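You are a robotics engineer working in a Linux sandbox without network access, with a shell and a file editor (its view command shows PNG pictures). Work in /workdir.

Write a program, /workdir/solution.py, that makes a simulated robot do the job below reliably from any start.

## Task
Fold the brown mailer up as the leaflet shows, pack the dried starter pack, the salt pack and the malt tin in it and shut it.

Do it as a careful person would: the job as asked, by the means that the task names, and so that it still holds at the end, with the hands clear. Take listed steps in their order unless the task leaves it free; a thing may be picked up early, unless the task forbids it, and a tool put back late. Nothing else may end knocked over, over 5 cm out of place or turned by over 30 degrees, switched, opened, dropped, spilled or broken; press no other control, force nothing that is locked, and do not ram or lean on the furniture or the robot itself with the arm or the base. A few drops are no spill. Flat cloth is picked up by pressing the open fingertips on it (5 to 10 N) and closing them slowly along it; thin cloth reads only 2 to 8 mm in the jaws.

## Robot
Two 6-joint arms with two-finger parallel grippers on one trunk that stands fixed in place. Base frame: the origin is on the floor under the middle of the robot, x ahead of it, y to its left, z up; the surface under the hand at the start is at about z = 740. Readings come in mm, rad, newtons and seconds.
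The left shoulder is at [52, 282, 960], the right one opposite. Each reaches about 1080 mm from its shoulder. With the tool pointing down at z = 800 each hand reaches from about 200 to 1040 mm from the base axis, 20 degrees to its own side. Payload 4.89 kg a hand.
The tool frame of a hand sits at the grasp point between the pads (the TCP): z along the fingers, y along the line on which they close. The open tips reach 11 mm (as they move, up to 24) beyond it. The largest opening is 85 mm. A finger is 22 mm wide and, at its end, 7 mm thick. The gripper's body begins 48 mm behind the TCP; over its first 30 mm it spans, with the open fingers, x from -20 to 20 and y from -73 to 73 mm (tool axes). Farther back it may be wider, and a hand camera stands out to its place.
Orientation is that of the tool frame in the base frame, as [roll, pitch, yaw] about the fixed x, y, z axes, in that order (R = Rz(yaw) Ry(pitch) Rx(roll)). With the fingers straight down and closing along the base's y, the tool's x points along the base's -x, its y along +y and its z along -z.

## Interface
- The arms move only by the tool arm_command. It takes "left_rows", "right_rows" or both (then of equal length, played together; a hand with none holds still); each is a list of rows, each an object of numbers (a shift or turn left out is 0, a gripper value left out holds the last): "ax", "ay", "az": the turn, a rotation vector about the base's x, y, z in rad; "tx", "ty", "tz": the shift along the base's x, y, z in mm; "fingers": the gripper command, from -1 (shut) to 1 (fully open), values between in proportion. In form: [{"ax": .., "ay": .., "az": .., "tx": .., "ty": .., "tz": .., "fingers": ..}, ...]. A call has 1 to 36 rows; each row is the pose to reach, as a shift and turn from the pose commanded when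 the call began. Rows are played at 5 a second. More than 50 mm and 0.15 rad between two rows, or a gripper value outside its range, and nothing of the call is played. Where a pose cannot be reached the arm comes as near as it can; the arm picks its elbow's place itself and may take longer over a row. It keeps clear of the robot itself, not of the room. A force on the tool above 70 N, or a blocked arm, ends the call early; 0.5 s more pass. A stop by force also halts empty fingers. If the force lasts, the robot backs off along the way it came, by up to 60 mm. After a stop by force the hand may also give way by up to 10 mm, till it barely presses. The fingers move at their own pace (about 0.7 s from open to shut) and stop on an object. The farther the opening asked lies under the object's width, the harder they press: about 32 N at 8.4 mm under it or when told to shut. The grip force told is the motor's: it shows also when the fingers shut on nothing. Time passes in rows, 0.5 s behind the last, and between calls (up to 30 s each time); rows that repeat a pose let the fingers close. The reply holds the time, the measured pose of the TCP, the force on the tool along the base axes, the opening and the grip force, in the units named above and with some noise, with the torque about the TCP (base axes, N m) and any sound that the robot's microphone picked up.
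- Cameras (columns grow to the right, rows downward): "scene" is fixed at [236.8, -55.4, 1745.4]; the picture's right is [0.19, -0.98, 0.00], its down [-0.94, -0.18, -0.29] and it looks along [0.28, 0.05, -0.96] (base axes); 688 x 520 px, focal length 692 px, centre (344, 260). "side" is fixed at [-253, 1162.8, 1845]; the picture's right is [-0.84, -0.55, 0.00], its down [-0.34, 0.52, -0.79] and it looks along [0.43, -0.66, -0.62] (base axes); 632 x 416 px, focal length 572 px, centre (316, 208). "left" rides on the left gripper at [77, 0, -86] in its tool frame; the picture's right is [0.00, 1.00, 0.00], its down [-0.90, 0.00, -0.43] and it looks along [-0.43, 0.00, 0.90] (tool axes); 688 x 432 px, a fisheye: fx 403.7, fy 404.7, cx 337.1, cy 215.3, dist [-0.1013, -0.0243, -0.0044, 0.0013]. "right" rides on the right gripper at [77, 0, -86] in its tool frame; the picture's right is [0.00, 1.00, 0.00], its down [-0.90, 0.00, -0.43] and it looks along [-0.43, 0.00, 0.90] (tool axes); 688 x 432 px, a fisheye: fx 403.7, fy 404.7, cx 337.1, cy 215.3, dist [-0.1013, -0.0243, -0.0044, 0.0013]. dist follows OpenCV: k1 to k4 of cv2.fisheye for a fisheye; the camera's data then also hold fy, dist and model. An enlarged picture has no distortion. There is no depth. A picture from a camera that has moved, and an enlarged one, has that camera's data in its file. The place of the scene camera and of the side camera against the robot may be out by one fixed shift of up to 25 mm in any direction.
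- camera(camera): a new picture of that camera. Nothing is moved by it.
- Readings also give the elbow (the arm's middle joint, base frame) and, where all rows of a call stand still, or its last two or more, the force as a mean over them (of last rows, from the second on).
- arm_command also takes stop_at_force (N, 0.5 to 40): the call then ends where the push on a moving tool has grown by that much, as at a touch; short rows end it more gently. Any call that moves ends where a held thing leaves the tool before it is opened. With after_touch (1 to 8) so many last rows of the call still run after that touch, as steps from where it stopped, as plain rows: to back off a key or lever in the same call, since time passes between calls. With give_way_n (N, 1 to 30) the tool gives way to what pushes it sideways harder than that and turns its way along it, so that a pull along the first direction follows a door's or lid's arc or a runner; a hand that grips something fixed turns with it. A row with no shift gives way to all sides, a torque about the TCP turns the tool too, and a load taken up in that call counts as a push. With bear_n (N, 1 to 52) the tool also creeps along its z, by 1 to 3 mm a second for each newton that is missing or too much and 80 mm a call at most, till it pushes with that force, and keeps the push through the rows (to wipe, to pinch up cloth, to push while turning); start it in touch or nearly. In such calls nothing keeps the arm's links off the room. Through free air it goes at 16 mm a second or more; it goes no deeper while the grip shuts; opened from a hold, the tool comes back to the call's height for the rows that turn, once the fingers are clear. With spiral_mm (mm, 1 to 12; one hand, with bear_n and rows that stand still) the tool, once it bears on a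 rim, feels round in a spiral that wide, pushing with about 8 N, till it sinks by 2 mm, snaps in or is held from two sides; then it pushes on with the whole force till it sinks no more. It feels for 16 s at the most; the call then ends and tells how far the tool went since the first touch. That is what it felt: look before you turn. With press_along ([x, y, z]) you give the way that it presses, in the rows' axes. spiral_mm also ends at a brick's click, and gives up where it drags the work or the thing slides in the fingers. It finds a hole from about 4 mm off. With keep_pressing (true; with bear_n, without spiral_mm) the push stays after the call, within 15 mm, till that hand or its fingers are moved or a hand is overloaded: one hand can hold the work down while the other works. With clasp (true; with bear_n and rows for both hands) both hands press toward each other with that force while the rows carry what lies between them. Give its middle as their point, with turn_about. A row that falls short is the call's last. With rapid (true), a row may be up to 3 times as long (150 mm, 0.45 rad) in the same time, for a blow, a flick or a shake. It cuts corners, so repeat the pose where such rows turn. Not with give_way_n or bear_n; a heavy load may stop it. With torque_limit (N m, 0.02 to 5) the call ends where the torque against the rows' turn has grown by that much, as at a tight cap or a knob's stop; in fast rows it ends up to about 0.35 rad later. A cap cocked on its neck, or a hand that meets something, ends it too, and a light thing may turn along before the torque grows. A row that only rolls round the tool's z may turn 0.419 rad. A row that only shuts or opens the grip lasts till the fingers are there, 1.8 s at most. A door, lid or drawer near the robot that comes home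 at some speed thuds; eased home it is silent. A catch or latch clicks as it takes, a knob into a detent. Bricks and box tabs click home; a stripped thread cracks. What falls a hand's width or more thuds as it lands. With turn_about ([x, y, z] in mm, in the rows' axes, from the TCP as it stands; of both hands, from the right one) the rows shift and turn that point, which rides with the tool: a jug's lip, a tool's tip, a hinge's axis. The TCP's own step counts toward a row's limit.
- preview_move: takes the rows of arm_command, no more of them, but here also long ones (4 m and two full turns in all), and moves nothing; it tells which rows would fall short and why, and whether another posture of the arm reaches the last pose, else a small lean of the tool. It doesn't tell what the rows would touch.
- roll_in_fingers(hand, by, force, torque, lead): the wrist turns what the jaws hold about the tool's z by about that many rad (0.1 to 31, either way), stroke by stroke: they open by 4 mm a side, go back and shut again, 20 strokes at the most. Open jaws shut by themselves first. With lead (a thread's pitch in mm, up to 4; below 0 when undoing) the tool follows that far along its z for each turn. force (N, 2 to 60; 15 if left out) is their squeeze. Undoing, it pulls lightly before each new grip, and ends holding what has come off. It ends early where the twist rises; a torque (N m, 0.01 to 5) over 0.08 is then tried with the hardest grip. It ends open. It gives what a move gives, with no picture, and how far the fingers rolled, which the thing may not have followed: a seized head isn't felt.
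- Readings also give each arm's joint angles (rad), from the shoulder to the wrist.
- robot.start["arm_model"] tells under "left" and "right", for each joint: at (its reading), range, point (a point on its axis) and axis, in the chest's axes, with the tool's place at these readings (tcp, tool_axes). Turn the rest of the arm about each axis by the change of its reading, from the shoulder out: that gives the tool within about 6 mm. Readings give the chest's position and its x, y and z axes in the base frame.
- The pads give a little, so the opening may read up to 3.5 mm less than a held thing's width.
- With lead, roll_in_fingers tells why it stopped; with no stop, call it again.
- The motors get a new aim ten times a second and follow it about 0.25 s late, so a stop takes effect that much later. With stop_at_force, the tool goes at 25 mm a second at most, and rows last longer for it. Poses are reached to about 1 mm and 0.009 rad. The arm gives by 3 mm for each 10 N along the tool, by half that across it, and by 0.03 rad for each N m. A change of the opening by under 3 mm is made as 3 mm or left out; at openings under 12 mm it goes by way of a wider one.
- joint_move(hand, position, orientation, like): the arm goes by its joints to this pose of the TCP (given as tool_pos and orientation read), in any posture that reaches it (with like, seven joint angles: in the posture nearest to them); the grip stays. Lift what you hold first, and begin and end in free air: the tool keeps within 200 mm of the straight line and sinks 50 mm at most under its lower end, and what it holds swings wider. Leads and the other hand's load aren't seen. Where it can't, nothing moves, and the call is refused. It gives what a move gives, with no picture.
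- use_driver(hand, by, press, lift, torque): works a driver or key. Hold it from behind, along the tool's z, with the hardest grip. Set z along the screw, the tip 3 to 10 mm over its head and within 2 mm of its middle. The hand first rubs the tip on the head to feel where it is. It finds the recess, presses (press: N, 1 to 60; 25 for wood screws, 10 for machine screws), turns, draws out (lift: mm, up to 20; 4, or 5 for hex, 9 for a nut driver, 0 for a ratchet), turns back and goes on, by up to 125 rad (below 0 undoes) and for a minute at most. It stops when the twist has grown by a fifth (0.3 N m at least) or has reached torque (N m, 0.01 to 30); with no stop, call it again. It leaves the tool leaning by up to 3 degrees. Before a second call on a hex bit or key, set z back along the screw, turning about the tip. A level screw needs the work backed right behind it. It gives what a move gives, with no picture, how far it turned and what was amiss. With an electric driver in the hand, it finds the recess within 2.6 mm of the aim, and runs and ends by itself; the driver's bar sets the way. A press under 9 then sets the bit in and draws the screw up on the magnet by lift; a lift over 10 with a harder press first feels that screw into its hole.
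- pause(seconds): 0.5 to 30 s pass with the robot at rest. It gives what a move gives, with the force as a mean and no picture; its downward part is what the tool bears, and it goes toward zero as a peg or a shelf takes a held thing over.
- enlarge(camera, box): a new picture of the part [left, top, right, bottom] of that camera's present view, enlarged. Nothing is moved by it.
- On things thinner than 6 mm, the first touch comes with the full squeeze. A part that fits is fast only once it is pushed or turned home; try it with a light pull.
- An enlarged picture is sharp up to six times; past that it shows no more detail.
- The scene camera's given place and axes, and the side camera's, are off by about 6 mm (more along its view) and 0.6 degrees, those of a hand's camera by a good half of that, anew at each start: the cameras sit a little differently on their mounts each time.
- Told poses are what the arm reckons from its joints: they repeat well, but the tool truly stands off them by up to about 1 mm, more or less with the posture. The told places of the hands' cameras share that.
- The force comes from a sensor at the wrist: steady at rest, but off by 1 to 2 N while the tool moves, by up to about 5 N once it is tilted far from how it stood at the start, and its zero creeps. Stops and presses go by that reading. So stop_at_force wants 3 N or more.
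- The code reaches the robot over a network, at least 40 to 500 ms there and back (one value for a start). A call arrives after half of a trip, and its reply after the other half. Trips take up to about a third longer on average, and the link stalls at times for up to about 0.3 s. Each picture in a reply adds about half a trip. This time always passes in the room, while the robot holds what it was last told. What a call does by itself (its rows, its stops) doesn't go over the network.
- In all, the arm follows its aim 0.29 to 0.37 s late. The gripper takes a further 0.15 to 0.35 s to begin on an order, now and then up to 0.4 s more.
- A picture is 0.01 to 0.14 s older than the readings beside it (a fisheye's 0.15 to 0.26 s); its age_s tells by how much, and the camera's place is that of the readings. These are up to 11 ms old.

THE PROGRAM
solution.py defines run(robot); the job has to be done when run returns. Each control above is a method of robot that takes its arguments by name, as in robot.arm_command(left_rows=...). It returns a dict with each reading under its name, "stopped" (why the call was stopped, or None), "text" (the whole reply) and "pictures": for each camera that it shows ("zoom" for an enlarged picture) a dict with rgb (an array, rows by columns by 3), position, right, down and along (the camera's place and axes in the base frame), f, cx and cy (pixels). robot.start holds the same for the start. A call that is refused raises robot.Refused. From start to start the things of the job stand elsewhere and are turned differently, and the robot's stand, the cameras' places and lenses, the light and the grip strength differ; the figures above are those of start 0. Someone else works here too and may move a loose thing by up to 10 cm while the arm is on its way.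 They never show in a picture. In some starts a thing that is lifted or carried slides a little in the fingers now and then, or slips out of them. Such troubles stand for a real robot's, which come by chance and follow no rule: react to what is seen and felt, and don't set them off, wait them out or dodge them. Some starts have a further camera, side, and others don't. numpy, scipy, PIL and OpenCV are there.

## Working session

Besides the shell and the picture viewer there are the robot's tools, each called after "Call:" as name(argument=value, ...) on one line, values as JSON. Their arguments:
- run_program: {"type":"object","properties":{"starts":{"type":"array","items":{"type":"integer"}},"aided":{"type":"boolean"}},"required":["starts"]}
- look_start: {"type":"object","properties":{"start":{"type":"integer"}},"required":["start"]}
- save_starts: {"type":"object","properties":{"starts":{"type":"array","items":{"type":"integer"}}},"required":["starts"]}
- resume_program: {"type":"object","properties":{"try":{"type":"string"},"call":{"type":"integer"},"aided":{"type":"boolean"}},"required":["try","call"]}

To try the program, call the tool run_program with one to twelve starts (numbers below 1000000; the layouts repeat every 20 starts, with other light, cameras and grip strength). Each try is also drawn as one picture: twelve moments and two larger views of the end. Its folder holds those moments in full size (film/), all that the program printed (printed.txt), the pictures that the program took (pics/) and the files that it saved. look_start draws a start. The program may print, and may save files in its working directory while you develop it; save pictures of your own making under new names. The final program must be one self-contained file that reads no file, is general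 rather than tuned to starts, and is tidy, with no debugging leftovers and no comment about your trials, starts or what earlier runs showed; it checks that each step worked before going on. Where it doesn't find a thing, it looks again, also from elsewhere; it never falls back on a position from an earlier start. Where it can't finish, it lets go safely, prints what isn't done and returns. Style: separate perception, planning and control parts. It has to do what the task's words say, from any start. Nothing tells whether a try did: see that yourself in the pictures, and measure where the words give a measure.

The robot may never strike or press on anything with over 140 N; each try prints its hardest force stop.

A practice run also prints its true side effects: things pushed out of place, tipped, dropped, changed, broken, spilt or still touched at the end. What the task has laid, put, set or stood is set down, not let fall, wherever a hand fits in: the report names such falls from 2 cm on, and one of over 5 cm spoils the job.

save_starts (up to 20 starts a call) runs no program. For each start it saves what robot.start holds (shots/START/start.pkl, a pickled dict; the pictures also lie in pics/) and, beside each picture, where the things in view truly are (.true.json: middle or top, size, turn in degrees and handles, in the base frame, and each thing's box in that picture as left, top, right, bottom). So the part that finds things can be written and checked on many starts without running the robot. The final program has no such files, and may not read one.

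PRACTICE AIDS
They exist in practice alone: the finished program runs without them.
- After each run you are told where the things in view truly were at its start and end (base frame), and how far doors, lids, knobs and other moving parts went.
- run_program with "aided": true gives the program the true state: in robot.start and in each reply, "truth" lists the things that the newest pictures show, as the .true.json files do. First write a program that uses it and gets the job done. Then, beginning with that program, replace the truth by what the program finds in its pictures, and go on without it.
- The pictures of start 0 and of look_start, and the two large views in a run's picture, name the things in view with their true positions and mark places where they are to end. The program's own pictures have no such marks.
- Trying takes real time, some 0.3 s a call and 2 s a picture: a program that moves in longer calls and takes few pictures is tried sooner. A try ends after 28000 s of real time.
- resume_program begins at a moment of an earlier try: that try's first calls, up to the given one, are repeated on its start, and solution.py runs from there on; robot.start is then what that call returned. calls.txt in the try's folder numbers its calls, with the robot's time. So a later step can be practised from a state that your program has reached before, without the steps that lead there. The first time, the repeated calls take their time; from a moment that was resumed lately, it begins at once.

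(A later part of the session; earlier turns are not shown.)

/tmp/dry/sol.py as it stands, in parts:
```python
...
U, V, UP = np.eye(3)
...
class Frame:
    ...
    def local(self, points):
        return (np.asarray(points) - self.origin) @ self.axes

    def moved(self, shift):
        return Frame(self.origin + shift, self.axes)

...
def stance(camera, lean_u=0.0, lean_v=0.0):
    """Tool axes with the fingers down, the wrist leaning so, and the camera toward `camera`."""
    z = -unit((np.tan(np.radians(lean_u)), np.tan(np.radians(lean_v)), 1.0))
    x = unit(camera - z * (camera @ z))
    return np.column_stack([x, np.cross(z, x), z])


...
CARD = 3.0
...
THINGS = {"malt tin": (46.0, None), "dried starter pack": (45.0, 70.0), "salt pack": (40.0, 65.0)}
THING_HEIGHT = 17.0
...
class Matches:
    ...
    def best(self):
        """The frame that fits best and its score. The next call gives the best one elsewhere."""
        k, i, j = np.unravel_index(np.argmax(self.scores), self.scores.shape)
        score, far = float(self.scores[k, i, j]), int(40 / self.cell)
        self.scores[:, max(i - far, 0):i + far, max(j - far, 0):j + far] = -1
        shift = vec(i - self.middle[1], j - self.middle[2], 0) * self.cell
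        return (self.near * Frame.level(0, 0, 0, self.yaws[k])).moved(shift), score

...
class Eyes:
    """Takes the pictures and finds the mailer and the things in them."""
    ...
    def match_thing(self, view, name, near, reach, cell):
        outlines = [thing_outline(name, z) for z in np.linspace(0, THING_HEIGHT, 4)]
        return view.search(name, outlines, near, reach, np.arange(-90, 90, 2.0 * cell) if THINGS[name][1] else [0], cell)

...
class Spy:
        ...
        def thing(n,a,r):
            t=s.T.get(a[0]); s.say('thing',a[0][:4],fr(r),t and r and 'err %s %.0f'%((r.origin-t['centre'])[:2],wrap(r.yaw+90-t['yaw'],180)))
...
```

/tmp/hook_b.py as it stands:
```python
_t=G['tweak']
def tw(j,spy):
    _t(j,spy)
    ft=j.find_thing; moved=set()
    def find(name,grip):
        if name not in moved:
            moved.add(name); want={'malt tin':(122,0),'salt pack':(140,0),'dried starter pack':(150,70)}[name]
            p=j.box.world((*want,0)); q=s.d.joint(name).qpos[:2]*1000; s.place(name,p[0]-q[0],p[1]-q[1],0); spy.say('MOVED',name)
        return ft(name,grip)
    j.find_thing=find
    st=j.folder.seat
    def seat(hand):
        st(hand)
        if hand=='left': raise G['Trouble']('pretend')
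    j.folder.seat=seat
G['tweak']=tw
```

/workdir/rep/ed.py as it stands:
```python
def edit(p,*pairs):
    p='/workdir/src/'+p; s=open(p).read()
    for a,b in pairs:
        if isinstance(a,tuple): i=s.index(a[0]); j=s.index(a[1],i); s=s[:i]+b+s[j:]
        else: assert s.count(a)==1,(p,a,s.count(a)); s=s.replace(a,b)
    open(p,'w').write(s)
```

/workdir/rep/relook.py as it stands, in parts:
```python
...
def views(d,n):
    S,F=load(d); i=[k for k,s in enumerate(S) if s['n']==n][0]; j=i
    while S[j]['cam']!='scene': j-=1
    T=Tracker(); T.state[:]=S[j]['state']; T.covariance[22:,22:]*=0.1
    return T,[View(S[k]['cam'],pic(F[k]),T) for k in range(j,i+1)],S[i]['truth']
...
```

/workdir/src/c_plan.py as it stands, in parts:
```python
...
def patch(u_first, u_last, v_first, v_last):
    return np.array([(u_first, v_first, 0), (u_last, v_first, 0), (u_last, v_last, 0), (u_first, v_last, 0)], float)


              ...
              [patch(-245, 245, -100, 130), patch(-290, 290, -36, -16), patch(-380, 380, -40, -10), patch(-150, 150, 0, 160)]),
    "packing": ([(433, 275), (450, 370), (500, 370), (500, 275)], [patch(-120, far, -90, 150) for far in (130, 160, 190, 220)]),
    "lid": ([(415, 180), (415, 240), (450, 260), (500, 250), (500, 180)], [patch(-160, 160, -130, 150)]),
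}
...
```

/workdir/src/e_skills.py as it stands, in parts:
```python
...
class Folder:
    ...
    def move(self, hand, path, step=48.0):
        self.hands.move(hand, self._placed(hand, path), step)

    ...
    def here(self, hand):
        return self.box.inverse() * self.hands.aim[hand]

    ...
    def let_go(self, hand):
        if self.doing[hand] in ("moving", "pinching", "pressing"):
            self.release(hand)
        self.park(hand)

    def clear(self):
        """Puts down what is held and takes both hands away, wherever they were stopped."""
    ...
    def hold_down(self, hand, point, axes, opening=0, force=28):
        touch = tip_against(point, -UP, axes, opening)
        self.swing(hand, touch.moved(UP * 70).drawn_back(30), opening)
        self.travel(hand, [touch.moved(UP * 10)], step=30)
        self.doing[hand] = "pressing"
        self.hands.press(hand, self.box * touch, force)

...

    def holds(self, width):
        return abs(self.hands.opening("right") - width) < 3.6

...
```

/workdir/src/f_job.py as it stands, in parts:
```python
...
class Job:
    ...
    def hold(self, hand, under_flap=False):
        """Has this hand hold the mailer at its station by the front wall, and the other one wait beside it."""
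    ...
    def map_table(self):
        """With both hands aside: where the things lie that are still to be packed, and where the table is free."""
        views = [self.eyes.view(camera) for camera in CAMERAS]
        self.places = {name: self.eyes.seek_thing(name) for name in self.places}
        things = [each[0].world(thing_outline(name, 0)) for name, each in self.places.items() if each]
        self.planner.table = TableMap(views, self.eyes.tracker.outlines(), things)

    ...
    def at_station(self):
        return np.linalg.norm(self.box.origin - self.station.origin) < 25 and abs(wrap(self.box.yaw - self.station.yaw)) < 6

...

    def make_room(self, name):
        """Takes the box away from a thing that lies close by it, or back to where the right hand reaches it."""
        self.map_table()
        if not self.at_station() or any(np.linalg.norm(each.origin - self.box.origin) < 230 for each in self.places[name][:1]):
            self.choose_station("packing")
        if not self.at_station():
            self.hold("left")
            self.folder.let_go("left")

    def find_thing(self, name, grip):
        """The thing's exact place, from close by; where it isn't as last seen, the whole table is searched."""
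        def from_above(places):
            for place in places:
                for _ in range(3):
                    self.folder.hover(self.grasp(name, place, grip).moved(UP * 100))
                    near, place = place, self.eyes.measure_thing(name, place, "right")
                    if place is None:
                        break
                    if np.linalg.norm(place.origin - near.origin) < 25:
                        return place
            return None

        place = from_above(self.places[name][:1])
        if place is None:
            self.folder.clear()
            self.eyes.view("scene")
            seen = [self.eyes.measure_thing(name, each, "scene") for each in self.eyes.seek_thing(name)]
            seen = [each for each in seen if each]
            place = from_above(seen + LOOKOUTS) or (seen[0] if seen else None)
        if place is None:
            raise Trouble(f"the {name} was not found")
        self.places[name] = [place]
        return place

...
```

```bash
cd /workdir && cat src/a_geometry.py; sed -n '/^class Eyes/,$p' src/b_vision.py
```

```text
import re
from contextlib import suppress
from itertools import product

import cv2
import numpy as np
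from scipy import ndimage, sparse
from scipy.sparse.csgraph import dijkstra
from scipy.spatial.transform import Rotation

# ======================================================================================
# Geometry: small helpers, the gripper and the mailer (mm and degrees throughout)
# ======================================================================================

U, V, UP = np.eye(3)
SIDE = {"left": -1, "right": 1}
OTHER = {"left": "right", "right": "left"}


class Trouble(Exception):
    """A step could not be done."""


def vec(*values):
    return np.array(values, float)


def unit(v):
    return np.asarray(v, float) / np.linalg.norm(v)


def sin(degrees):
    return np.sin(np.radians(degrees))


def cos(degrees):
    return np.cos(np.radians(degrees))


def wrap(degrees, period=360.0):
    return (degrees + period / 2) % period - period / 2


def turn(axis, degrees):
    return Rotation.from_rotvec(unit(axis) * np.radians(degrees)).as_matrix()


def blend(first, last, part):
    """The orientation that lies so far on the way from one to the other."""
    return Rotation.from_rotvec(Rotation.from_matrix(last @ first.T).as_rotvec() * part).as_matrix() @ first


def sweep(first, last, step):
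    return np.linspace(first, last, int(np.ceil(abs(last - first) / step)) + 1)


class Frame:
    """A place and an orientation."""

    def __init__(self, origin, axes):
        self.origin, self.axes = np.asarray(origin, float), np.asarray(axes, float)

    @classmethod
    def level(cls, x, y, z, yaw):
        return cls((x, y, z), turn(UP, yaw))

    @property
    def yaw(self):
        return np.degrees(np.arctan2(self.axes[1, 0], self.axes[0, 0]))

    def __mul__(self, other):
        return Frame(self.world(other.origin), self.axes @ other.axes)

    def inverse(self):
        return Frame(-self.origin @ self.axes, self.axes.T)

    def world(self, points):
        return np.asarray(points) @ self.axes.T + self.origin

    def local(self, points):
        return (np.asarray(points) - self.origin) @ self.axes

    def moved(self, shift):
        return Frame(self.origin + shift, self.axes)

    def drawn_back(self, distance):
        return self.moved(-distance * self.axes[:, 2])


PAD_HALF_WIDTH, PAD_THICKNESS = 11.0, 6.7


def tip_length(opening):
    """How far the fingertips reach beyond the TCP at this opening."""
    return np.sqrt(57.5 ** 2 - (opening / 2 - 5.5) ** 2) - 33.0


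def stance(camera, lean_u=0.0, lean_v=0.0):
    """Tool axes with the fingers down, the wrist leaning so, and the camera toward `camera`."""
    z = -unit((np.tan(np.radians(lean_u)), np.tan(np.radians(lean_v)), 1.0))
    x = unit(camera - z * (camera @ z))
    return np.column_stack([x, np.cross(z, x), z])


def tip_at(point, axes, opening=0.0):
    """The tool pose with the middle between the fingertips at `point`."""
    return Frame(point - axes[:, 2] * tip_length(opening), axes)


def tip_against(point, push, axes, opening=0.0):
    """The tool pose whose fingertips, moving along `push`, just reach `point`."""
    reach = PAD_HALF_WIDTH * abs(axes[:, 0] @ push) + (opening / 2 + PAD_THICKNESS) * abs(axes[:, 1] @ push)
    return tip_at(point - reach * push, axes, opening)


# The mailer's frame lies on the table under the middle of its base: u runs along the base to the
# right, v across it toward the lid. Outlines are those of the flat blank.
CARD = 3.0
HALF_DEPTH, HALF_LENGTH, EAR_HINGE, WING_HINGE, WALL, LID = 51.6, 93.4, 90.0, 82.0, 61.0, 99.6


def both_halves(half):
    return half + [(-u, v) for u, v in half[::-1]]


def describe_mailer():
    """For each panel: the one it hangs on, a point of its crease, the way out from there, its outline."""
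    panels = {
        "base": (None, (0, 0), V, both_halves([(93.4, -51.6), (93.4, 51.6)])),
        "front": ("base", (0, -51.6), -V, both_halves([(5, -103), (12, -112.6), (90, -112.6), (90, -51.6)])),
        "back": ("base", (0, 51.6), V, both_halves([(90, 51.6), (90, 112.6)])),
        "lid": ("back", (0, 112.6), V, both_halves([(82, 112.6), (82, 212.2)])),
        "flap": ("lid", (0, 212.2), V, both_halves([(77.5, 212.2), (77.5, 244.5), (74.6, 255.5), (66.5, 263.6), (55.5, 266.5)])),
    }
    ear = [(90, 54.5), (137.5, 54.5), (137.5, 94), (112, 110), (90, 110)]
    wing = [(82, 114.5), (92, 115.5), (108, 123), (124, 139), (134, 157), (134, 187), (82, 206)]
    for hand, s in SIDE.items():
        for name, parent, hinge, outline in (
                ("back ear", "back", 90, ear),
                ("front ear", "front", 90, [(u, -v) for u, v in ear]),
                ("wing", "lid", 82, wing),
                ("outer", "base", 93.4, [(93.4, -53), (154.4, -53), (154.4, 53), (93.4, 53)]),
                ("top", hand + " outer", 154.4, [(154.4, -49), (161.3, -49), (161.3, 49), (154.4, 49)]),
                ("inner", hand + " top", 161.3, [(161.3, -49), (220.3, -46), (220.3, 46), (161.3, 49)])):
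            panels[f"{hand} {name}"] = (parent, (s * hinge, 0), s * U, [(s * u, v) for u, v in outline])
    return panels


def dotted(outline, spacing=6.0):
    """Points all round an outline, its corners among them."""
    corners = np.array(outline, float)
    return np.vstack([np.linspace(a, b, int(np.linalg.norm(b - a) / spacing) + 1, endpoint=False)
                      for a, b in zip(corners, np.roll(corners, -1, axis=0))])


PANELS = describe_mailer()
CREASES = list(PANELS)[1:]
FLAT_FACES = {name: [np.insert(dotted(panel[3]), 2, z, axis=1) for z in (0, CARD)] for name, panel in PANELS.items()}


def mailer_faces(angles):
    """The outlines of both faces of every panel, with the creases bent by these angles."""
    frames = {"base": Frame(np.zeros(3), np.eye(3))}
    for name, angle in zip(CREASES, angles):
        parent, hinge, out, _ = PANELS[name]
        hinge, spin = vec(*hinge, CARD / 2), turn(vec(out[1], -out[0], 0), angle)
        frames[name] = frames[parent] * Frame(hinge - spin @ hinge, spin)
    return [frames[name].world(face) for name in PANELS for face in FLAT_FACES[name]]


# The things to pack: width and length (a round one has none), and their common height.
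THINGS = {"malt tin": (46.0, None), "dried starter pack": (45.0, 70.0), "salt pack": (40.0, 65.0)}
THING_HEIGHT = 17.0


def thing_outline(name, z):
    """A thing's outline at this height, its width along x."""
    width, length = THINGS[name]
    if length:
        outline = dotted(both_halves([(width / 2, -length / 2), (width / 2, length / 2)]))
    else:
        outline = width / 2 * np.c_[cos(np.arange(0, 360, 15)), sin(np.arange(0, 360, 15))]
    return np.insert(outline, 2, z, axis=1)
class Eyes:
    """Takes the pictures and finds the mailer and the things in them."""

    def __init__(self, robot):
        self.robot, self.tracker = robot, Tracker()
        self.scene = None

    def view(self, camera):
        view = View(camera, self.robot.camera(camera=camera)["pictures"][camera], self.tracker)
        if camera == "scene":
            self.scene = view
        return view

    def zoom(self, point, width):
        """An enlarged scene picture, so many millimetres wide, round a point."""
        size = np.array(self.scene.shape[::-1])
        box = size * min(1, width * self.scene.picture["f"] / np.linalg.norm(point - self.scene.told.origin) / size[0])
        corner = np.clip(self.scene.project(point) - box / 2, 0, size - box)
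        picture = self.robot.enlarge(camera="scene", box=[int(each) for each in (*corner, *(corner + box))])["pictures"]["zoom"]
        return View("scene", picture, self.tracker)

    def _match_mailer(self, view, near, reach, span):
        outlines = mailer_faces(self.tracker.state[Tracker.ANGLES])[::2]
        return view.search("mailer", outlines[::-1], near, reach, np.arange(-span, span + 1, 3.0), 4)

    def seek_mailer(self):
        """The mailer's rough place, anywhere on the table."""
        for camera in ("scene", "left"):
            frame, score = self._match_mailer(self.view(camera), Frame.level(470, 200, TABLE, 0), (320, 450), 180).best()
            if score > 0.4:
                return frame
        raise Trouble("the mailer was not found")

    def gauge_hand(self, hand, rough, first):
        """Learns from a picture of the flat blank how this hand's camera sits."""
        if first:
            self.tracker.put(rough)
        view = self.view(hand)
        if first:
            self.tracker.put(self._match_mailer(view, rough, 70, 6).best()[0])
        self.tracker.update([view])

    def gauge_scene(self, rough):
        """Learns how the scene camera sits, in whose newest picture the blank seemed to lie at `rough`."""
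        self.tracker.error("scene")[:2] += (self.tracker.frame.origin - rough.origin)[:2]
        self.tracker.update([self.scene])

    def measure_mailer(self, expected, cameras, creases):
        """The mailer's exact place. The creases named may stand at any angle, the others about as before."""
        views = [self.zoom(expected.world((0, 40, 40)), 600)] + [self.view(camera) for camera in cameras]
        before = {crease: self.tracker.angle(crease) for crease in creases}

        def settle(frame):
            self.tracker.put(frame)
            for crease, angle in before.items():
                self.tracker.expect(crease, angle, 5.0)
            for crease in creases:
                self.tracker.scan(views, crease)

        settle(expected)
        matches = self._match_mailer(views[0], expected, 130, 45)
        unmoved, (elsewhere, score) = matches.unmoved(), matches.best()
        if score > max(unmoved + 0.06, 0.3):
            settle(elsewhere)
            self.tracker.update(views)
            settle(self.tracker.frame)
        self.tracker.update(views)
        return self.tracker.frame

    def match_thing(self, view, name, near, reach, cell):
        outlines = [thing_outline(name, z) for z in np.linspace(0, THING_HEIGHT, 4)]
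        return view.search(name, outlines, near, reach, np.arange(-90, 90, 2.0 * cell) if THINGS[name][1] else [0], cell)

    def seek_thing(self, name):
        """Likely places of a thing anywhere in the newest scene picture, the likeliest first."""
        matches = self.match_thing(self.scene, name, Frame.level(480, 50, TABLE, -90), (320, 500), 2.5)
        places = [matches.best() for _ in range(3)]
        return [frame for frame, score in places if score > max(0.3, places[0][1] - 0.25)]

    def measure_thing(self, name, near, camera):
        """The thing's exact place as this camera sees it, or None."""
        view = self.zoom(near.origin, 420) if camera == "scene" else self.view(camera)
        rough = self.match_thing(view, name, near, 130, 2.5).best()[0]
        frame, score = self.match_thing(view, name, rough, 10, 1.0).best()
        return frame if score > 0.45 else None

    def sees_inside(self, name, box):
        """Whether the thing lies in the box."""
        view = self.zoom(box.world((0, 0, 30)), 320)
        frame, score = self.match_thing(view, name, box.moved(UP * CARD), 80, 2.0).best()
        return score > 0.3 and bool(np.all(np.abs(box.local(frame.origin)[:2]) < (72, 38)))
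```

```bash
cd /workdir && cat rep/relook.py | head -60; cat rep/ed.py; ./lg 050 116 | sed -n '/pick/,/fold_flap/p' | head -50; ls runs | grep -c 050; ls runs | grep 050 | tr '\n' ' '
```

```text
"""relook.py rundir n [creases]: repeats the look whose last picture is call n, from the saved state; draws evidence."""
from vis import *
import os
def load(d):
    S=pickle.load(open(d+'/saved.pkl','rb')); F=sorted(glob.glob(d+'/pics/*.png'),key=lambda f:int(f.split('/')[-1].split('_')[0]))
    F=[f for f in F if not f.split('/')[-1].startswith('000')]; assert len(F)==len(S),(len(F),len(S)); return S,F
def pic(f):
    p={k:(np.array(v) if isinstance(v,list) else v) for k,v in json.load(open(f[:-3]+'json')).items()}; p['rgb']=cv2.imread(f)[:,:,::-1].copy(); return p
def views(d,n):
    S,F=load(d); i=[k for k,s in enumerate(S) if s['n']==n][0]; j=i
    while S[j]['cam']!='scene': j-=1
    T=Tracker(); T.state[:]=S[j]['state']; T.covariance[22:,22:]*=0.1
    return T,[View(S[k]['cam'],pic(F[k]),T) for k in range(j,i+1)],S[i]['truth']
if __name__=='__main__':
    T,V_,tr=views(sys.argv[1],int(sys.argv[2])); cre=sys.argv[3:]; before={c:T.angle(c) for c in cre}; T.put(T.frame)
    for c in cre:
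        T.expect(c,before[c],5.); idx=6+CREASES.index(c)
        for v in V_:
            o=[]
            for a in range(0,101,7): s=T.state.copy(); s[idx]=a; o.append(T.agreement([v],s))
            print(c,v.camera,(np.array(o)-max(o)).round().astype(int))
        T.scan(V_,c); print('scan',T.angle(c))
    print('L',T.update(V_),{c:round(T.angle(c)) for c in CREASES})
    sheet([draw(v,T.outlines(),.75,'mailer') for v in V_],3)
def edit(p,*pairs):
    p='/workdir/src/'+p; s=open(p).read()
    for a,b in pairs:
        if isinstance(a,tuple): i=s.index(a[0]); j=s.index(a[1],i); s=s[:i]+b+s[j:]
        else: assert s.count(a)==1,(p,a,s.count(a)); s=s.replace(a,b)
    open(p,'w').write(s)
 269 t532   pick  err(0.8 0.7 -0.0) w45.1 
 271 t532 look 473 293 -89 L1615 err(0.9 0.8 -0.0) [lwt~88/95] [liw~91/84] 
 279 t544   put  err(0.8 0.7 0.0)  
 282 t551   shove  err(0.8 0.7 0.0)  
 287 t556 look 473 293 -89 L2320 err(0.9 0.7 -0.1) [lwt~88/95] [liw~91/84] 
 288 t556 inside malt True [('malt', array([55.1, 23.3, 11. ]), 0), ('drie', array([507.3,  37.6,   8. ]), 0), ('salt', array([290. , -63.7,   8. ]), 0)] 
 291 t562 thing drie 516 -217 -155 err [ 0. -4.] 1 
 296 t571   pick  err(1.0 0.6 -0.2) w44.4 
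 298 t571 look 473 293 -89 L1590 err(1.0 0.7 -0.1) [lwt~88/95] [liw~91/84] 
 305 t584   put  err(0.8 0.6 -0.1)  
 308 t590   shove  err(0.8 0.6 -0.1)  
 313 t595 look 473 293 -89 L2340 err(0.9 0.7 -0.1) [lwt~88/95] [liw~91/84] 
 314 t595 inside drie True [('malt', array([55.1, 23.3, 11. ]), 0), ('drie', array([-48.3,  -4.4,  11. ]), 0), ('salt', array([290. , -63.7,   8. ]), 0)] 
 317 t599 thing salt 414 2 -20 err [ 1.5 -0.5] 0 
 322 t608   pick  err(0.9 0.7 -0.1) w40.3 
 324 t608 look 473 293 -89 L1655 err(0.9 0.8 -0.0) [lwt~88/95] [liw~91/84] 
 331 t620   put  err(0.8 0.6 0.0)  
 336 t625 look 473 293 -89 L2505 err(0.9 0.7 -0.1) [lwt~88/95] [liw~91/84] 
 337 t625 inside salt True [('malt', array([55.1, 23.3, 11. ]), 0), ('drie', array([-52.3,  -4.3,  11. ]), 0), ('salt', array([ 5.9,  3.9, 11. ]), 0)] 
 342 t635 map edge 236 back 552 {} 
 342 t635 station lid 416 222 -90 
 347 t644 look 473 293 -89 L2515 err(0.9 0.8 -0.1) [lwt~88/95] [liw~91/84] 
 353 t656   hold_front right err(0.3 0.6 -0.1) R[-0.2 -0.1  4.9] w2.9  
 355 t656 look 473 293 -89 L1270 err(0.5 0.6 -0.0) [liw~91/85] 
 357 t662   carry right err(1.1 0.8 0.0) R[-1.   0.2  5. ] w2.9  
 360 t666 look 415 222 -90 L1295 err(1.0 0.2 0.2) [liw~91/85] 
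 366 t688   fold_flap  err(0.8 0.2 0.2) bw=90 R[ 1.  -0.7  6.7] w2.9  
13
050_start116 050_start121 050_start123 050_start124 050_start125 050_start126 050_start127 050_start129 050_start132 050_start133 050_start137 050_start138 sol_050.py 
```

```bash
cd /workdir && sed -n '1,/^class Tracker/p' src/b_vision.py
```

```text
# ======================================================================================
# Perception: colours, outlines and the estimate of where things are
# ======================================================================================

TABLE, ROBOT_FRONT = 740.0, 160.0
CAMERAS = ("scene", "left", "right")


def ramp(values, zero, one):
    return np.clip((values - zero) / (one - zero), 0, 1)


def plane_grid(centre, half, cell, z):
    """Points of a level plane round `centre`, x growing with the first index and y with the second."""
    x, y = (c + cell * np.arange(-int(h / cell), int(h / cell) + 1) for c, h in zip(centre, np.broadcast_to(half, 2)))
    return np.stack(np.broadcast_arrays(x[:, None], y[None, :], z), -1)


def paint(outlines, shape):
    """A mask of the filled outlines, which are given as (column, row) points."""
    mask = np.zeros(shape, np.uint8)
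    for outline in outlines:
        cv2.fillPoly(mask, [np.round(np.clip(outline, -2e4, 2e4) * 16).astype(np.int32)], 1, shift=4)
    return mask


def sample(image, pixels):
    """The image's values at these (column, row) points; zero outside it."""
    return ndimage.map_coordinates(image, [pixels[..., 1], pixels[..., 0]], order=1)


class View:
    """A picture, with its colours told apart from those of the table's wood."""

    def __init__(self, camera, picture, tracker):
        self.camera, self.picture, self.error = camera, picture, tracker.error(camera)
        self.told = Frame(picture["position"], np.column_stack([picture[k] for k in ("right", "down", "along")]))
        self.shape = picture["rgb"].shape[:2]
        smooth = cv2.GaussianBlur(picture["rgb"].astype(np.float32), (0, 0), 0.9)
        red, green, blue = np.moveaxis(np.log(smooth + 6), -1, 0)
        mailer = paint([self.project(each) for each in tracker.outlines()], self.shape) > 0
        self.red, self.yellow, self.light = self._against_table(red - green, green - blue, green, smooth[..., 0] > 248, mailer)
        self.table = ramp(self.red, 0.036, 0.018) * (self.red > -0.04) * (np.abs(self.yellow) < 0.1) * (self.light > -1.1)
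        self.card = ramp(self.red, 0.018, 0.036) * (self.red < 0.3) * (np.abs(self.yellow - 0.14) < 0.2) * (self.light > -1.7)

    def _against_table(self, red, yellow, light, glaring, mailer):
        """The wood's hue drifts with its brightness; this follows that drift and takes it out."""
        def colours(pixels):
            pixels = pixels[self.holds(pixels) & (sample((glaring | mailer) * 1.0, pixels) == 0)]
            return np.column_stack([sample(each, pixels) for each in (red, yellow, light)])

        values = colours(self.project(plane_grid((480, 100), (260, 700), 7, TABLE).reshape(-1, 3)))
        if len(values) < 100:
            return red - 9, yellow - 9, light - 9
        some = values[::len(values) // 500 + 1]
        alike = np.exp(-np.sum(((some[:, None] - some) / (0.02, 0.04, 0.15)) ** 2, -1))
        usual = some[np.argmax(alike.sum(1) * np.exp(3 * some[:, 2]) * ramp(some[:, 1], 0.08, 0.18))]
        # A fisheye's dim rim would pass for shadow, so shadows are judged from the middle of its picture.
        shaded = values if self.camera == "scene" else colours(np.mgrid[180:510:3, 20:300:3].reshape(2, -1).T)
        curve = {0: usual}
        for step in [*range(1, 12), *range(-1, -22, -1)]:
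            guess = curve[step - np.sign(step)] * (1, 1, 0) + (0, 0, usual[2] + 0.05 * step)
            some = values if step > -4 else shaded
            near = some[np.all(np.abs(some - guess) < (0.02, 0.05, 0.025), axis=1)]
            curve[step] = np.r_[np.median(near[:, :2], axis=0), guess[2]] if len(near) > 25 else guess
            curve[step][0] = np.clip(curve[step][0], usual[0] - 0.012, usual[0] + 0.04)
        reds, yellows, lights = np.array([curve[step] for step in sorted(curve)]).T
        red, yellow = red - np.interp(light, lights, reds), yellow - np.interp(light, lights, yellows)
        return np.where(glaring, np.maximum(red, 0), red), yellow, light - usual[2]

    def pose(self, error=None):
        """Where the camera truly is; the error of a hand's camera rides with it."""
        error = self.error if error is None else error
        mount = np.eye(3) if self.camera == "scene" else self.told.axes
        spin = Rotation.from_rotvec(mount @ np.radians(error[3:])).as_matrix()
        return Frame(self.told.origin + mount @ error[:3], spin @ self.told.axes)

    def project(self, points, error=None):
        local, lens = self.pose(error).local(points), self.picture
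        if lens.get("model") == "fisheye":
            radius = np.hypot(local[..., 0], local[..., 1]) + 1e-9
            angle = np.minimum(np.arctan2(radius, local[..., 2]), 1.25)
            scale = angle * np.polyval([*lens["dist"][::-1], 1], angle ** 2) / radius
        else:
            scale = 1 / np.maximum(local[..., 2], 1)
        return local[..., :2] * scale[..., None] * (lens["f"], lens.get("fy", lens["f"])) + (lens["cx"], lens["cy"]) - 0.5

    def holds(self, pixels):
        return np.all((pixels > 3) & (pixels < np.array(self.shape[::-1]) - 4), axis=-1)

    def evidence(self, name):
        """For each pixel: 1 where it looks like this thing, -1 where like its ground, 0 where like neither."""
        if name == "mailer":
            return self.card - self.table
        if name == "malt tin":
            thing = (self.red > 0.33) & (self.yellow < 0.12) & (self.light > -2.2)
        elif name == "salt pack":
            thing = (self.red < -0.17) & (self.yellow < -0.33) & (self.light > -2.0)
        else:
            thing = ramp(self.red, -0.008, -0.022) * (self.red > -0.13) * (np.abs(self.yellow) < 0.1) * (self.light > -0.9)
        return thing - (self.table + self.card) * (1 - thing)

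    def search(self, name, outlines, near, reach, yaws, cell):
        """Scores a shape at the places round the frame `near`, turned by each of the yaws."""
        eye, level = self.pose().origin, near.origin[2] + outlines[-1][0, 2]

        def shadow(yaw):
            shapes = [(near * Frame.level(0, 0, 0, yaw)).world(each) for each in outlines]
            return [(eye + (p - eye) * ((level - eye[2]) / (p[:, 2:] - eye[2])) - near.origin)[:, 1::-1] / cell for p in shapes]

        shadows = [shadow(yaw) for yaw in yaws]
        half = int(max(np.abs(np.vstack(each)).max() for each in shadows)) + 8
        spots = plane_grid(near.origin[:2], np.asarray(reach) + half * cell + 0.01, cell, level)
        flat = sample(self.evidence(name), self.project(spots)).astype(np.float32)
        scores = []
        for each in shadows:
            inside = paint([outline + half for outline in each], (2 * half + 1,) * 2)
            rim = cv2.dilate(inside, np.ones((13, 13), np.uint8)) - inside
            pattern = (0.6 * inside / inside.sum() - 0.4 * rim / rim.sum()).astype(np.float32)
            scores.append(cv2.matchTemplate(flat, pattern, cv2.TM_CCORR))
        return Matches(np.array(scores), near, yaws, cell)


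class Matches:
    """The scores of a search, by yaw and place."""

    def __init__(self, scores, near, yaws, cell):
        self.scores, self.near, self.yaws, self.cell = scores, near, yaws, cell
        self.middle = np.array(scores.shape) // 2

    def best(self):
        """The frame that fits best and its score. The next call gives the best one elsewhere."""
        k, i, j = np.unravel_index(np.argmax(self.scores), self.scores.shape)
        score, far = float(self.scores[k, i, j]), int(40 / self.cell)
        self.scores[:, max(i - far, 0):i + far, max(j - far, 0):j + far] = -1
        shift = vec(i - self.middle[1], j - self.middle[2], 0) * self.cell
        return (self.near * Frame.level(0, 0, 0, self.yaws[k])).moved(shift), score

    def unmoved(self):
        """The best score close to the frame round which was searched."""
        return float(self.scores[tuple(slice(m - 1, m + 2) for m in self.middle)].max())


class Tracker:
```

```bash
cd /workdir && ./mk src/x_dev.py && cat > /tmp/ins.py <<'EOF'
from relook import *
import re
for d in sorted(glob.glob('/workdir/runs/050_start*'))+sorted(glob.glob('/workdir/runs/045_start*')):
    log=open(d+'/log.txt').read()
    out=[]
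    for m in re.finditer(r'^\s*(\d+) t\s*\d+ inside (\w+) (\w+)',log,re.M):
        n=int(m.group(1))
        try: T,V_,tr=views(d,n-1)
        except Exception as e: out.append('x'); continue
        box=T.frame; E=Eyes(None)
        row=[]
        for v in V_:
            if v.camera=='right': continue
            for name in THINGS:
                f,sc=E.match_thing(v,name,box.moved(UP*CARD),80,2.0).best()
                ok=np.all(np.abs(box.local(f.origin)[:2])<(72,38))
                row.append('%3d%s'%(sc*100,'*' if ok and sc>.3 else ' '))
            row.append('/')
        out.append(m.group(2)+':'+''.join(row))
    print(d[-8:],' '.join(out))
EOF
PYTHONPATH=rep timeout 550 python3 /tmp/ins.py
```

```text
Traceback (most recent call last):
  File "/tmp/ins.py", line 1, in <module>
    from relook import *
  File "/workdir/rep/relook.py", line 2, in <module>
    from vis import *
  File "/workdir/rep/vis.py", line 2, in <module>
    import sys,pickle,time,json,glob,numpy as np,cv2
ModuleNotFoundError: No module named 'cv2'
```

```bash
cd /workdir && cat r; cp /tmp/ins.py rep/ins.py; timeout 570 ./r rep/ins.py
```

```text
#!/bin/bash
PYTHONPATH=$PYTHONPATH:/workdir/rep:/workdir python3 "$@"
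start116 malt: 75*  9  13 / 67* 24  24 / drie: 75* 71* 13 / 64* 24  24 / salt: 70* 73* 86*/ 50* 20  48*/
start121 malt: 72* 13  13 / 73* 23  22 / drie: 71* 65* 13 / 72* 23  22 / salt: 65* 68* 79*/ 55* 22  52*/
start123 malt: 77* 10  14 / 70* 20  25 / drie: 77* 61* 14 / 70* 20  25 / salt: 72* 61* 82*/ 54* 19  50*/
start124 malt: 74* 10  14 / 62* 23  27 / drie: 75* 60* 14 / 61* 25  27 / salt: 70* 61* 80*/ 51  20  46*/
start125 malt: 77*  9  14 / 73* 26  27 / drie: 77* 63* 13 / 74* 25  27 / salt: 71* 63* 83*/ 57  24  52*/
start126 malt: 76*  9  14 / 71* 27  28 / drie: 76* 70* 14 / 70* 26  27 / salt: 71* 68* 84*/ 53  22  46*/
start127 malt: 74* 19  13 / 71* 20  27 / drie: 74* 72* 13 / 66* 19  25 / salt: 68* 75* 83*/ 54* 19  51*/
start129 malt: 70* 17  11 / 71* 26  25 / drie: 70* 63* 11 / 71* 26  25 / salt: 65* 63* 82*/ 52* 21  50*/
start132 malt: 77* 15  13 / 69* 20  29 / drie: 76* 69* 13 / 69* 20  28 / salt: 72* 69* 86*/ 53  19  49*/
start133 malt: 53*  3   7 / 71* 26  27 / drie: 53* 68*  6 / 69* 26  28 / salt: 48* 72* 77*/ 53  20  52*/
start137 malt:-19 -17 -19 / malt: 48*  1   5 / drie: 48* 58*  5 / salt: 44* 58* 79*/
start138 malt: 78*  9  14 / 71* 23  28 / drie: 78* 10  14 / drie: 77* 57* 13 / 70* 25  27 / salt: 71* 61* 82*/ 53  22  48*/
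start100 x drie: 73*  9  13 / drie: 74*  9  14 /
start101 x x x
start102 x x x
start104 x x x
start106 x x x
start107 x x x
start109 x x salt: 75* 79* 13 / x
start112 x x x
start113 x x x
start117 x x salt: 78* 76* 14 / x
start118 x x x
_start90 x drie: 81* 11  16 / x x
```

```bash
cd /workdir && cat > /tmp/e1.py <<'EOF'
from ed import edit
edit('c_plan.py',('''    "packing": ([(433, 275), (450, 370), (500, 370), (500, 275)], [patch(-120, far, -90, 150) for far in (130, 160, 190, 220)]),
''',''))
edit('f_job.py',(('    def make_room(self, name):','    def find_thing('),'''    def make_room(self, name):
        """Takes the box back to where the right hand reaches it, and a thing that lies close by it away from it."""
        self.map_table()
        if not self.at_station():
            self.hold("left")
            self.folder.let_go("left")
        for place in self.places[name][:1]:
            u, v, _ = self.box.local(place.origin)
            if 100 < u < 190 and abs(v) < 130:
                self.folder.draw_away(place)
                self.folder.clear()
                self.map_table()

'''))
edit('e_skills.py',('''    def holds(self, width):''','''    def draw_away(self, thing):
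        """Draws a thing that lies by the box's right wall clear of it, under the fingertips."""
        top = self.box.local(thing.origin) + UP * THING_HEIGHT
        self.hold_down("right", top - U * 9, stance(U, 25), 0, 10)
        self.move("right", [self.here("right").moved(U * (270 - top[0]))], step=12)
        self.let_go("right")

    def holds(self, width):'''))
EOF
PYTHONPATH=rep python3 /tmp/e1.py && timeout 570 ./all.sh /tmp/hook_b.py 0 18; for n in 0 18; do sed -n '/MOVED/,/fold_flap/p' /tmp/dry/$n/log.txt | cut -c1-150 | grep -v ' look ' | head -60; done
```

```text
packing the three things: the malt tin is out of reach
packing the three things: the dried starter pack is out of reach
The mailer is folded, packed and shut.
0 sim 829 real 96 {} [array([-48.,   4.,  10.]), array([ 6.,  5., 10.]), array([57., 26., 10.])]
packing the three things: the malt tin is out of reach
packing the three things: the dried starter pack is out of reach
packing the three things: the salt pack is out of reach
The mailer is folded, packed and shut.
18 sim 851 real 98 {} [array([-48.,   4.,  10.]), array([ 6.,  4., 10.]), array([57., 26., 10.])]
 247 t469 MOVED malt tin 
 250 t472 thing malt None None sc 0.13,0.10
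 256 t481 thing malt 458 180 -90 err [-0.3  0.1] 51 sc 0.89,0.27,0.18,0.90,0.95
 259 t481 inside malt False [('malt', array([122. ,  -0. ,   8.5]), 0), ('drie', array([ 531.2, -151.2,    8.5]), 0), ('salt', array([439. , -20.3,   
 262 t481 map edge 180 back 656 {'malt': ['458 180 -90'], 'drie': ['308 -225 -70'], 'salt': ['438 -135 -180']} sc 0.89,0.27,0.18,0.88,0.40,0.21,0.92,0
 265 t488   hold_down right err(0.1 0.1 -0.0) R[-0.5  0.   9.9] w-0.0  
 272 t500 map edge 180 back 656 {'malt': ['458 35 -90'], 'drie': ['308 -225 -70'], 'salt': ['438 -135 -180']} sc 0.85,0.27,0.18,0.88,0.40,0.21,0.92,0.
 275 t506 thing malt 458 34 -90 err [0.1 0.7] 51 sc 0.89,0.95
 280 t513   pick  err(0.1 0.1 -0.0) w45.8 
 289 t524   put  err(0.1 0.1 -0.0)  
 292 t530   shove  err(-0.2 0.1 -0.0)  
 297 t535 inside malt True [('malt', array([53.5, 24.4, 11.5]), 0), ('drie', array([ 531. , -151.2,    8.5]), 0), ('salt', array([438.8, -20.3,   8.5]
 297 t535 MOVED dried starter pack 
 300 t537 thing drie None None sc 0.34,0.38
 305 t543 thing drie 528 152 -70 err [-0.3 -0.1] -1 sc 0.91,0.40,0.21,0.90,0.95
 308 t543 inside drie False [('malt', array([53.5, 24.4, 11.5]), 0), ('drie', array([150.1,  70. ,   8.5]), 0), ('salt', array([438.8, -20.3,   8.5]),
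 311 t543 map edge 180 back 656 {'drie': ['525 150 -70'], 'salt': ['438 -135 -180']} sc 0.91,0.40,0.21,0.92,0.21,0.17
 314 t551   hold_down right err(0.1 0.0 -0.1) R[-0.5 -0.   9.8] w-0.0  
 321 t561 map edge 180 back 656 {'drie': ['528 40 -70'], 'salt': ['438 -135 -180']} sc 0.90,0.40,0.21,0.92,0.21,0.17
 324 t567 thing drie 528 39 -70 err [-0.4  0.3] 0 sc 0.90,0.95
 329 t575   pick  err(0.1 0.0 -0.1) w44.7 
 338 t586   put  err(0.1 0.1 -0.1)  
 341 t592   shove  err(0.1 0.0 -0.1)  
 346 t597 inside drie True [('malt', array([53.5, 24.4, 11.5]), 0), ('drie', array([-49.7,  -1.6,  11.5]), 0), ('salt', array([438.8, -20.3,   8.5]), 
 346 t597 MOVED salt pack 
 349 t602 thing salt None None sc 0.21,0.19
 354 t610 thing salt 458 162 -178 err [-0.3 -0.2] -1 sc 0.93,0.21,0.17,0.93,0.95
 357 t616 thing salt 458 162 -178 err [-0.3 -0.2] -1 sc 0.91,0.95
 362 t623   pick  err(0.1 0.1 -0.0) w39.8 
 371 t637   put  err(0.0 0.0 -0.1)  
 376 t641 inside salt True [('malt', array([53.5, 24.4, 11.5]), 0), ('drie', array([-50.2,  -1.5,  11.5]), 0), ('salt', array([ 5.2,  2.5, 11.5]), 0)]
 380 t647 map edge 180 back 656 {} 
 380 t647 station lid 456 222 -90 
 390 t664   hold_front right err(0.2 0.1 -0.1) R[ 0.  -0.4  4.7] w2.6  
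 394 t669   carry right err(0.7 0.2 -0.2) R[-2.  -0.5  3.1] w2.6  
 403 t692   fold_flap  err(-0.0 -0.2 0.0) tf=53 R[-0.   0.1  0.3] w2.6  HITS {'left spr left lid wing'} 
 247 t473 MOVED malt tin 
 250 t476 thing malt None None sc 0.11,0.08
 256 t486 thing malt 458 180 -90 err [ 0.5 -0.1] -90 sc 0.84,0.27,0.17,0.87,0.94
 259 t486 inside malt False [('malt', array([122.1,  -0.2,   8.5]), 0), ('drie', array([ 473.6, -211.8,    8.5]), 0), ('salt', array([ 401.4, -128.9, 
 262 t486 map edge 188 back 536 {'malt': ['458 180 -90'], 'drie': ['248 -168 -110'], 'salt': ['330 -98 -85']} sc 0.84,0.27,0.17,0.88,0.37,0.20,0.88,0.
 265 t494   hold_down right err(0.1 0.0 0.0) R[-0.5  0.   9.9] w-0.0  
 272 t506 map edge 188 back 536 {'malt': ['458 35 -90'], 'drie': ['248 -168 -110'], 'salt': ['330 -98 -85']} sc 0.86,0.27,0.17,0.89,0.37,0.20,0.88,0.1
 275 t512 thing malt 458 34 -90 err [0.6 0.8] -90 sc 0.88,0.95
 280 t519   pick  err(0.1 0.0 0.0) w45.8 
 289 t530   put  err(0.1 -0.0 0.0)  
 292 t536   shove  err(-0.2 -0.1 0.0)  
 297 t541 inside malt True [('malt', array([53.9, 23.9, 11.5]), 0), ('drie', array([ 473.3, -211.8,    8.5]), 0), ('salt', array([ 401.2, -128.9,    8
 297 t541 MOVED dried starter pack 
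 300 t544 thing drie None None sc 0.31,0.32
 305 t551 thing drie 528 152 -108 err [0.2 0.6] 1 sc 0.81,0.37,0.20,0.84,0.89
 308 t551 inside drie False [('malt', array([53.9, 23.9, 11.5]), 0), ('drie', array([150. ,  70.1,   8.5]), 0), ('salt', array([ 401.2, -128.9,    8.5
 311 t551 map edge 188 back 536 {'drie': ['528 152 -110'], 'salt': ['330 -98 -85']} sc 0.83,0.37,0.20,0.88,0.19,0.17
 314 t559   hold_down right err(-0.0 0.0 -0.0) R[-0.5 -0.   9.8] w-0.0  
 321 t570 map edge 188 back 536 {'drie': ['528 38 -110'], 'salt': ['330 -98 -85']} sc 0.90,0.37,0.20,0.88,0.19,0.17
 324 t576 thing drie 526 38 -108 err [-0.1  0.3] -0 sc 0.89,0.94
 329 t583   pick  err(-0.0 0.0 -0.0) w44.7 
 338 t595   put  err(0.0 0.0 -0.0)  
 341 t601   shove  err(0.0 0.0 -0.0)  
 346 t605 inside drie True [('malt', array([53.9, 23.9, 11.5]), 0), ('drie', array([-49.7,  -1.5,  11.5]), 0), ('salt', array([ 401.2, -128.9,    8.5]
 346 t605 MOVED salt pack 
 349 t608 thing salt None None sc 0.22,0.19
 354 t615 thing salt 458 162 -88 err [0.3 0.5] 0 sc 0.88,0.19,0.18,0.92,0.95
 357 t615 inside salt False [('malt', array([53.9, 23.9, 11.5]), 0), ('drie', array([-49.7,  -1.5,  11.5]), 0), ('salt', array([140. ,  -0.1,   8.5]),
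 360 t615 map edge 188 back 536 {'salt': ['458 162 -90']} sc 0.88,0.19,0.18
 363 t623   hold_down right err(0.0 -0.2 -0.0) R[-0.5  0.  10. ] w-0.0  
 370 t634 map edge 188 back 536 {'salt': ['458 35 -90']} sc 0.90,0.19,0.18
 373 t640 thing salt 458 34 -88 err [0.5 0.7] 0 sc 0.90,0.95
 378 t647   pick  err(0.0 -0.2 -0.0) w39.8 
 387 t658   put  err(0.0 -0.2 -0.0)  
 392 t663 inside salt True [('malt', array([53.9, 23.9, 11.5]), 0), ('drie', array([-50.2,  -1.5,  11.5]), 0), ('salt', array([ 5.1,  1.4, 11.5]), 0)]
 396 t668 map edge 188 back 536 {} 
 396 t668 station lid 456 222 -90 
 406 t685   hold_front right err(0.1 0.1 -0.1) R[ 0.  -0.4  4.7] w2.6  
 410 t691   carry right err(0.6 0.0 -0.2) R[-2.  -0.5  3.1] w2.6  
 419 t714   fold_flap  err(-0.3 -0.3 0.1) tf=53 R[-0.   0.1  0.2] w2.6  HITS {'left spr left lid wing'} 
```

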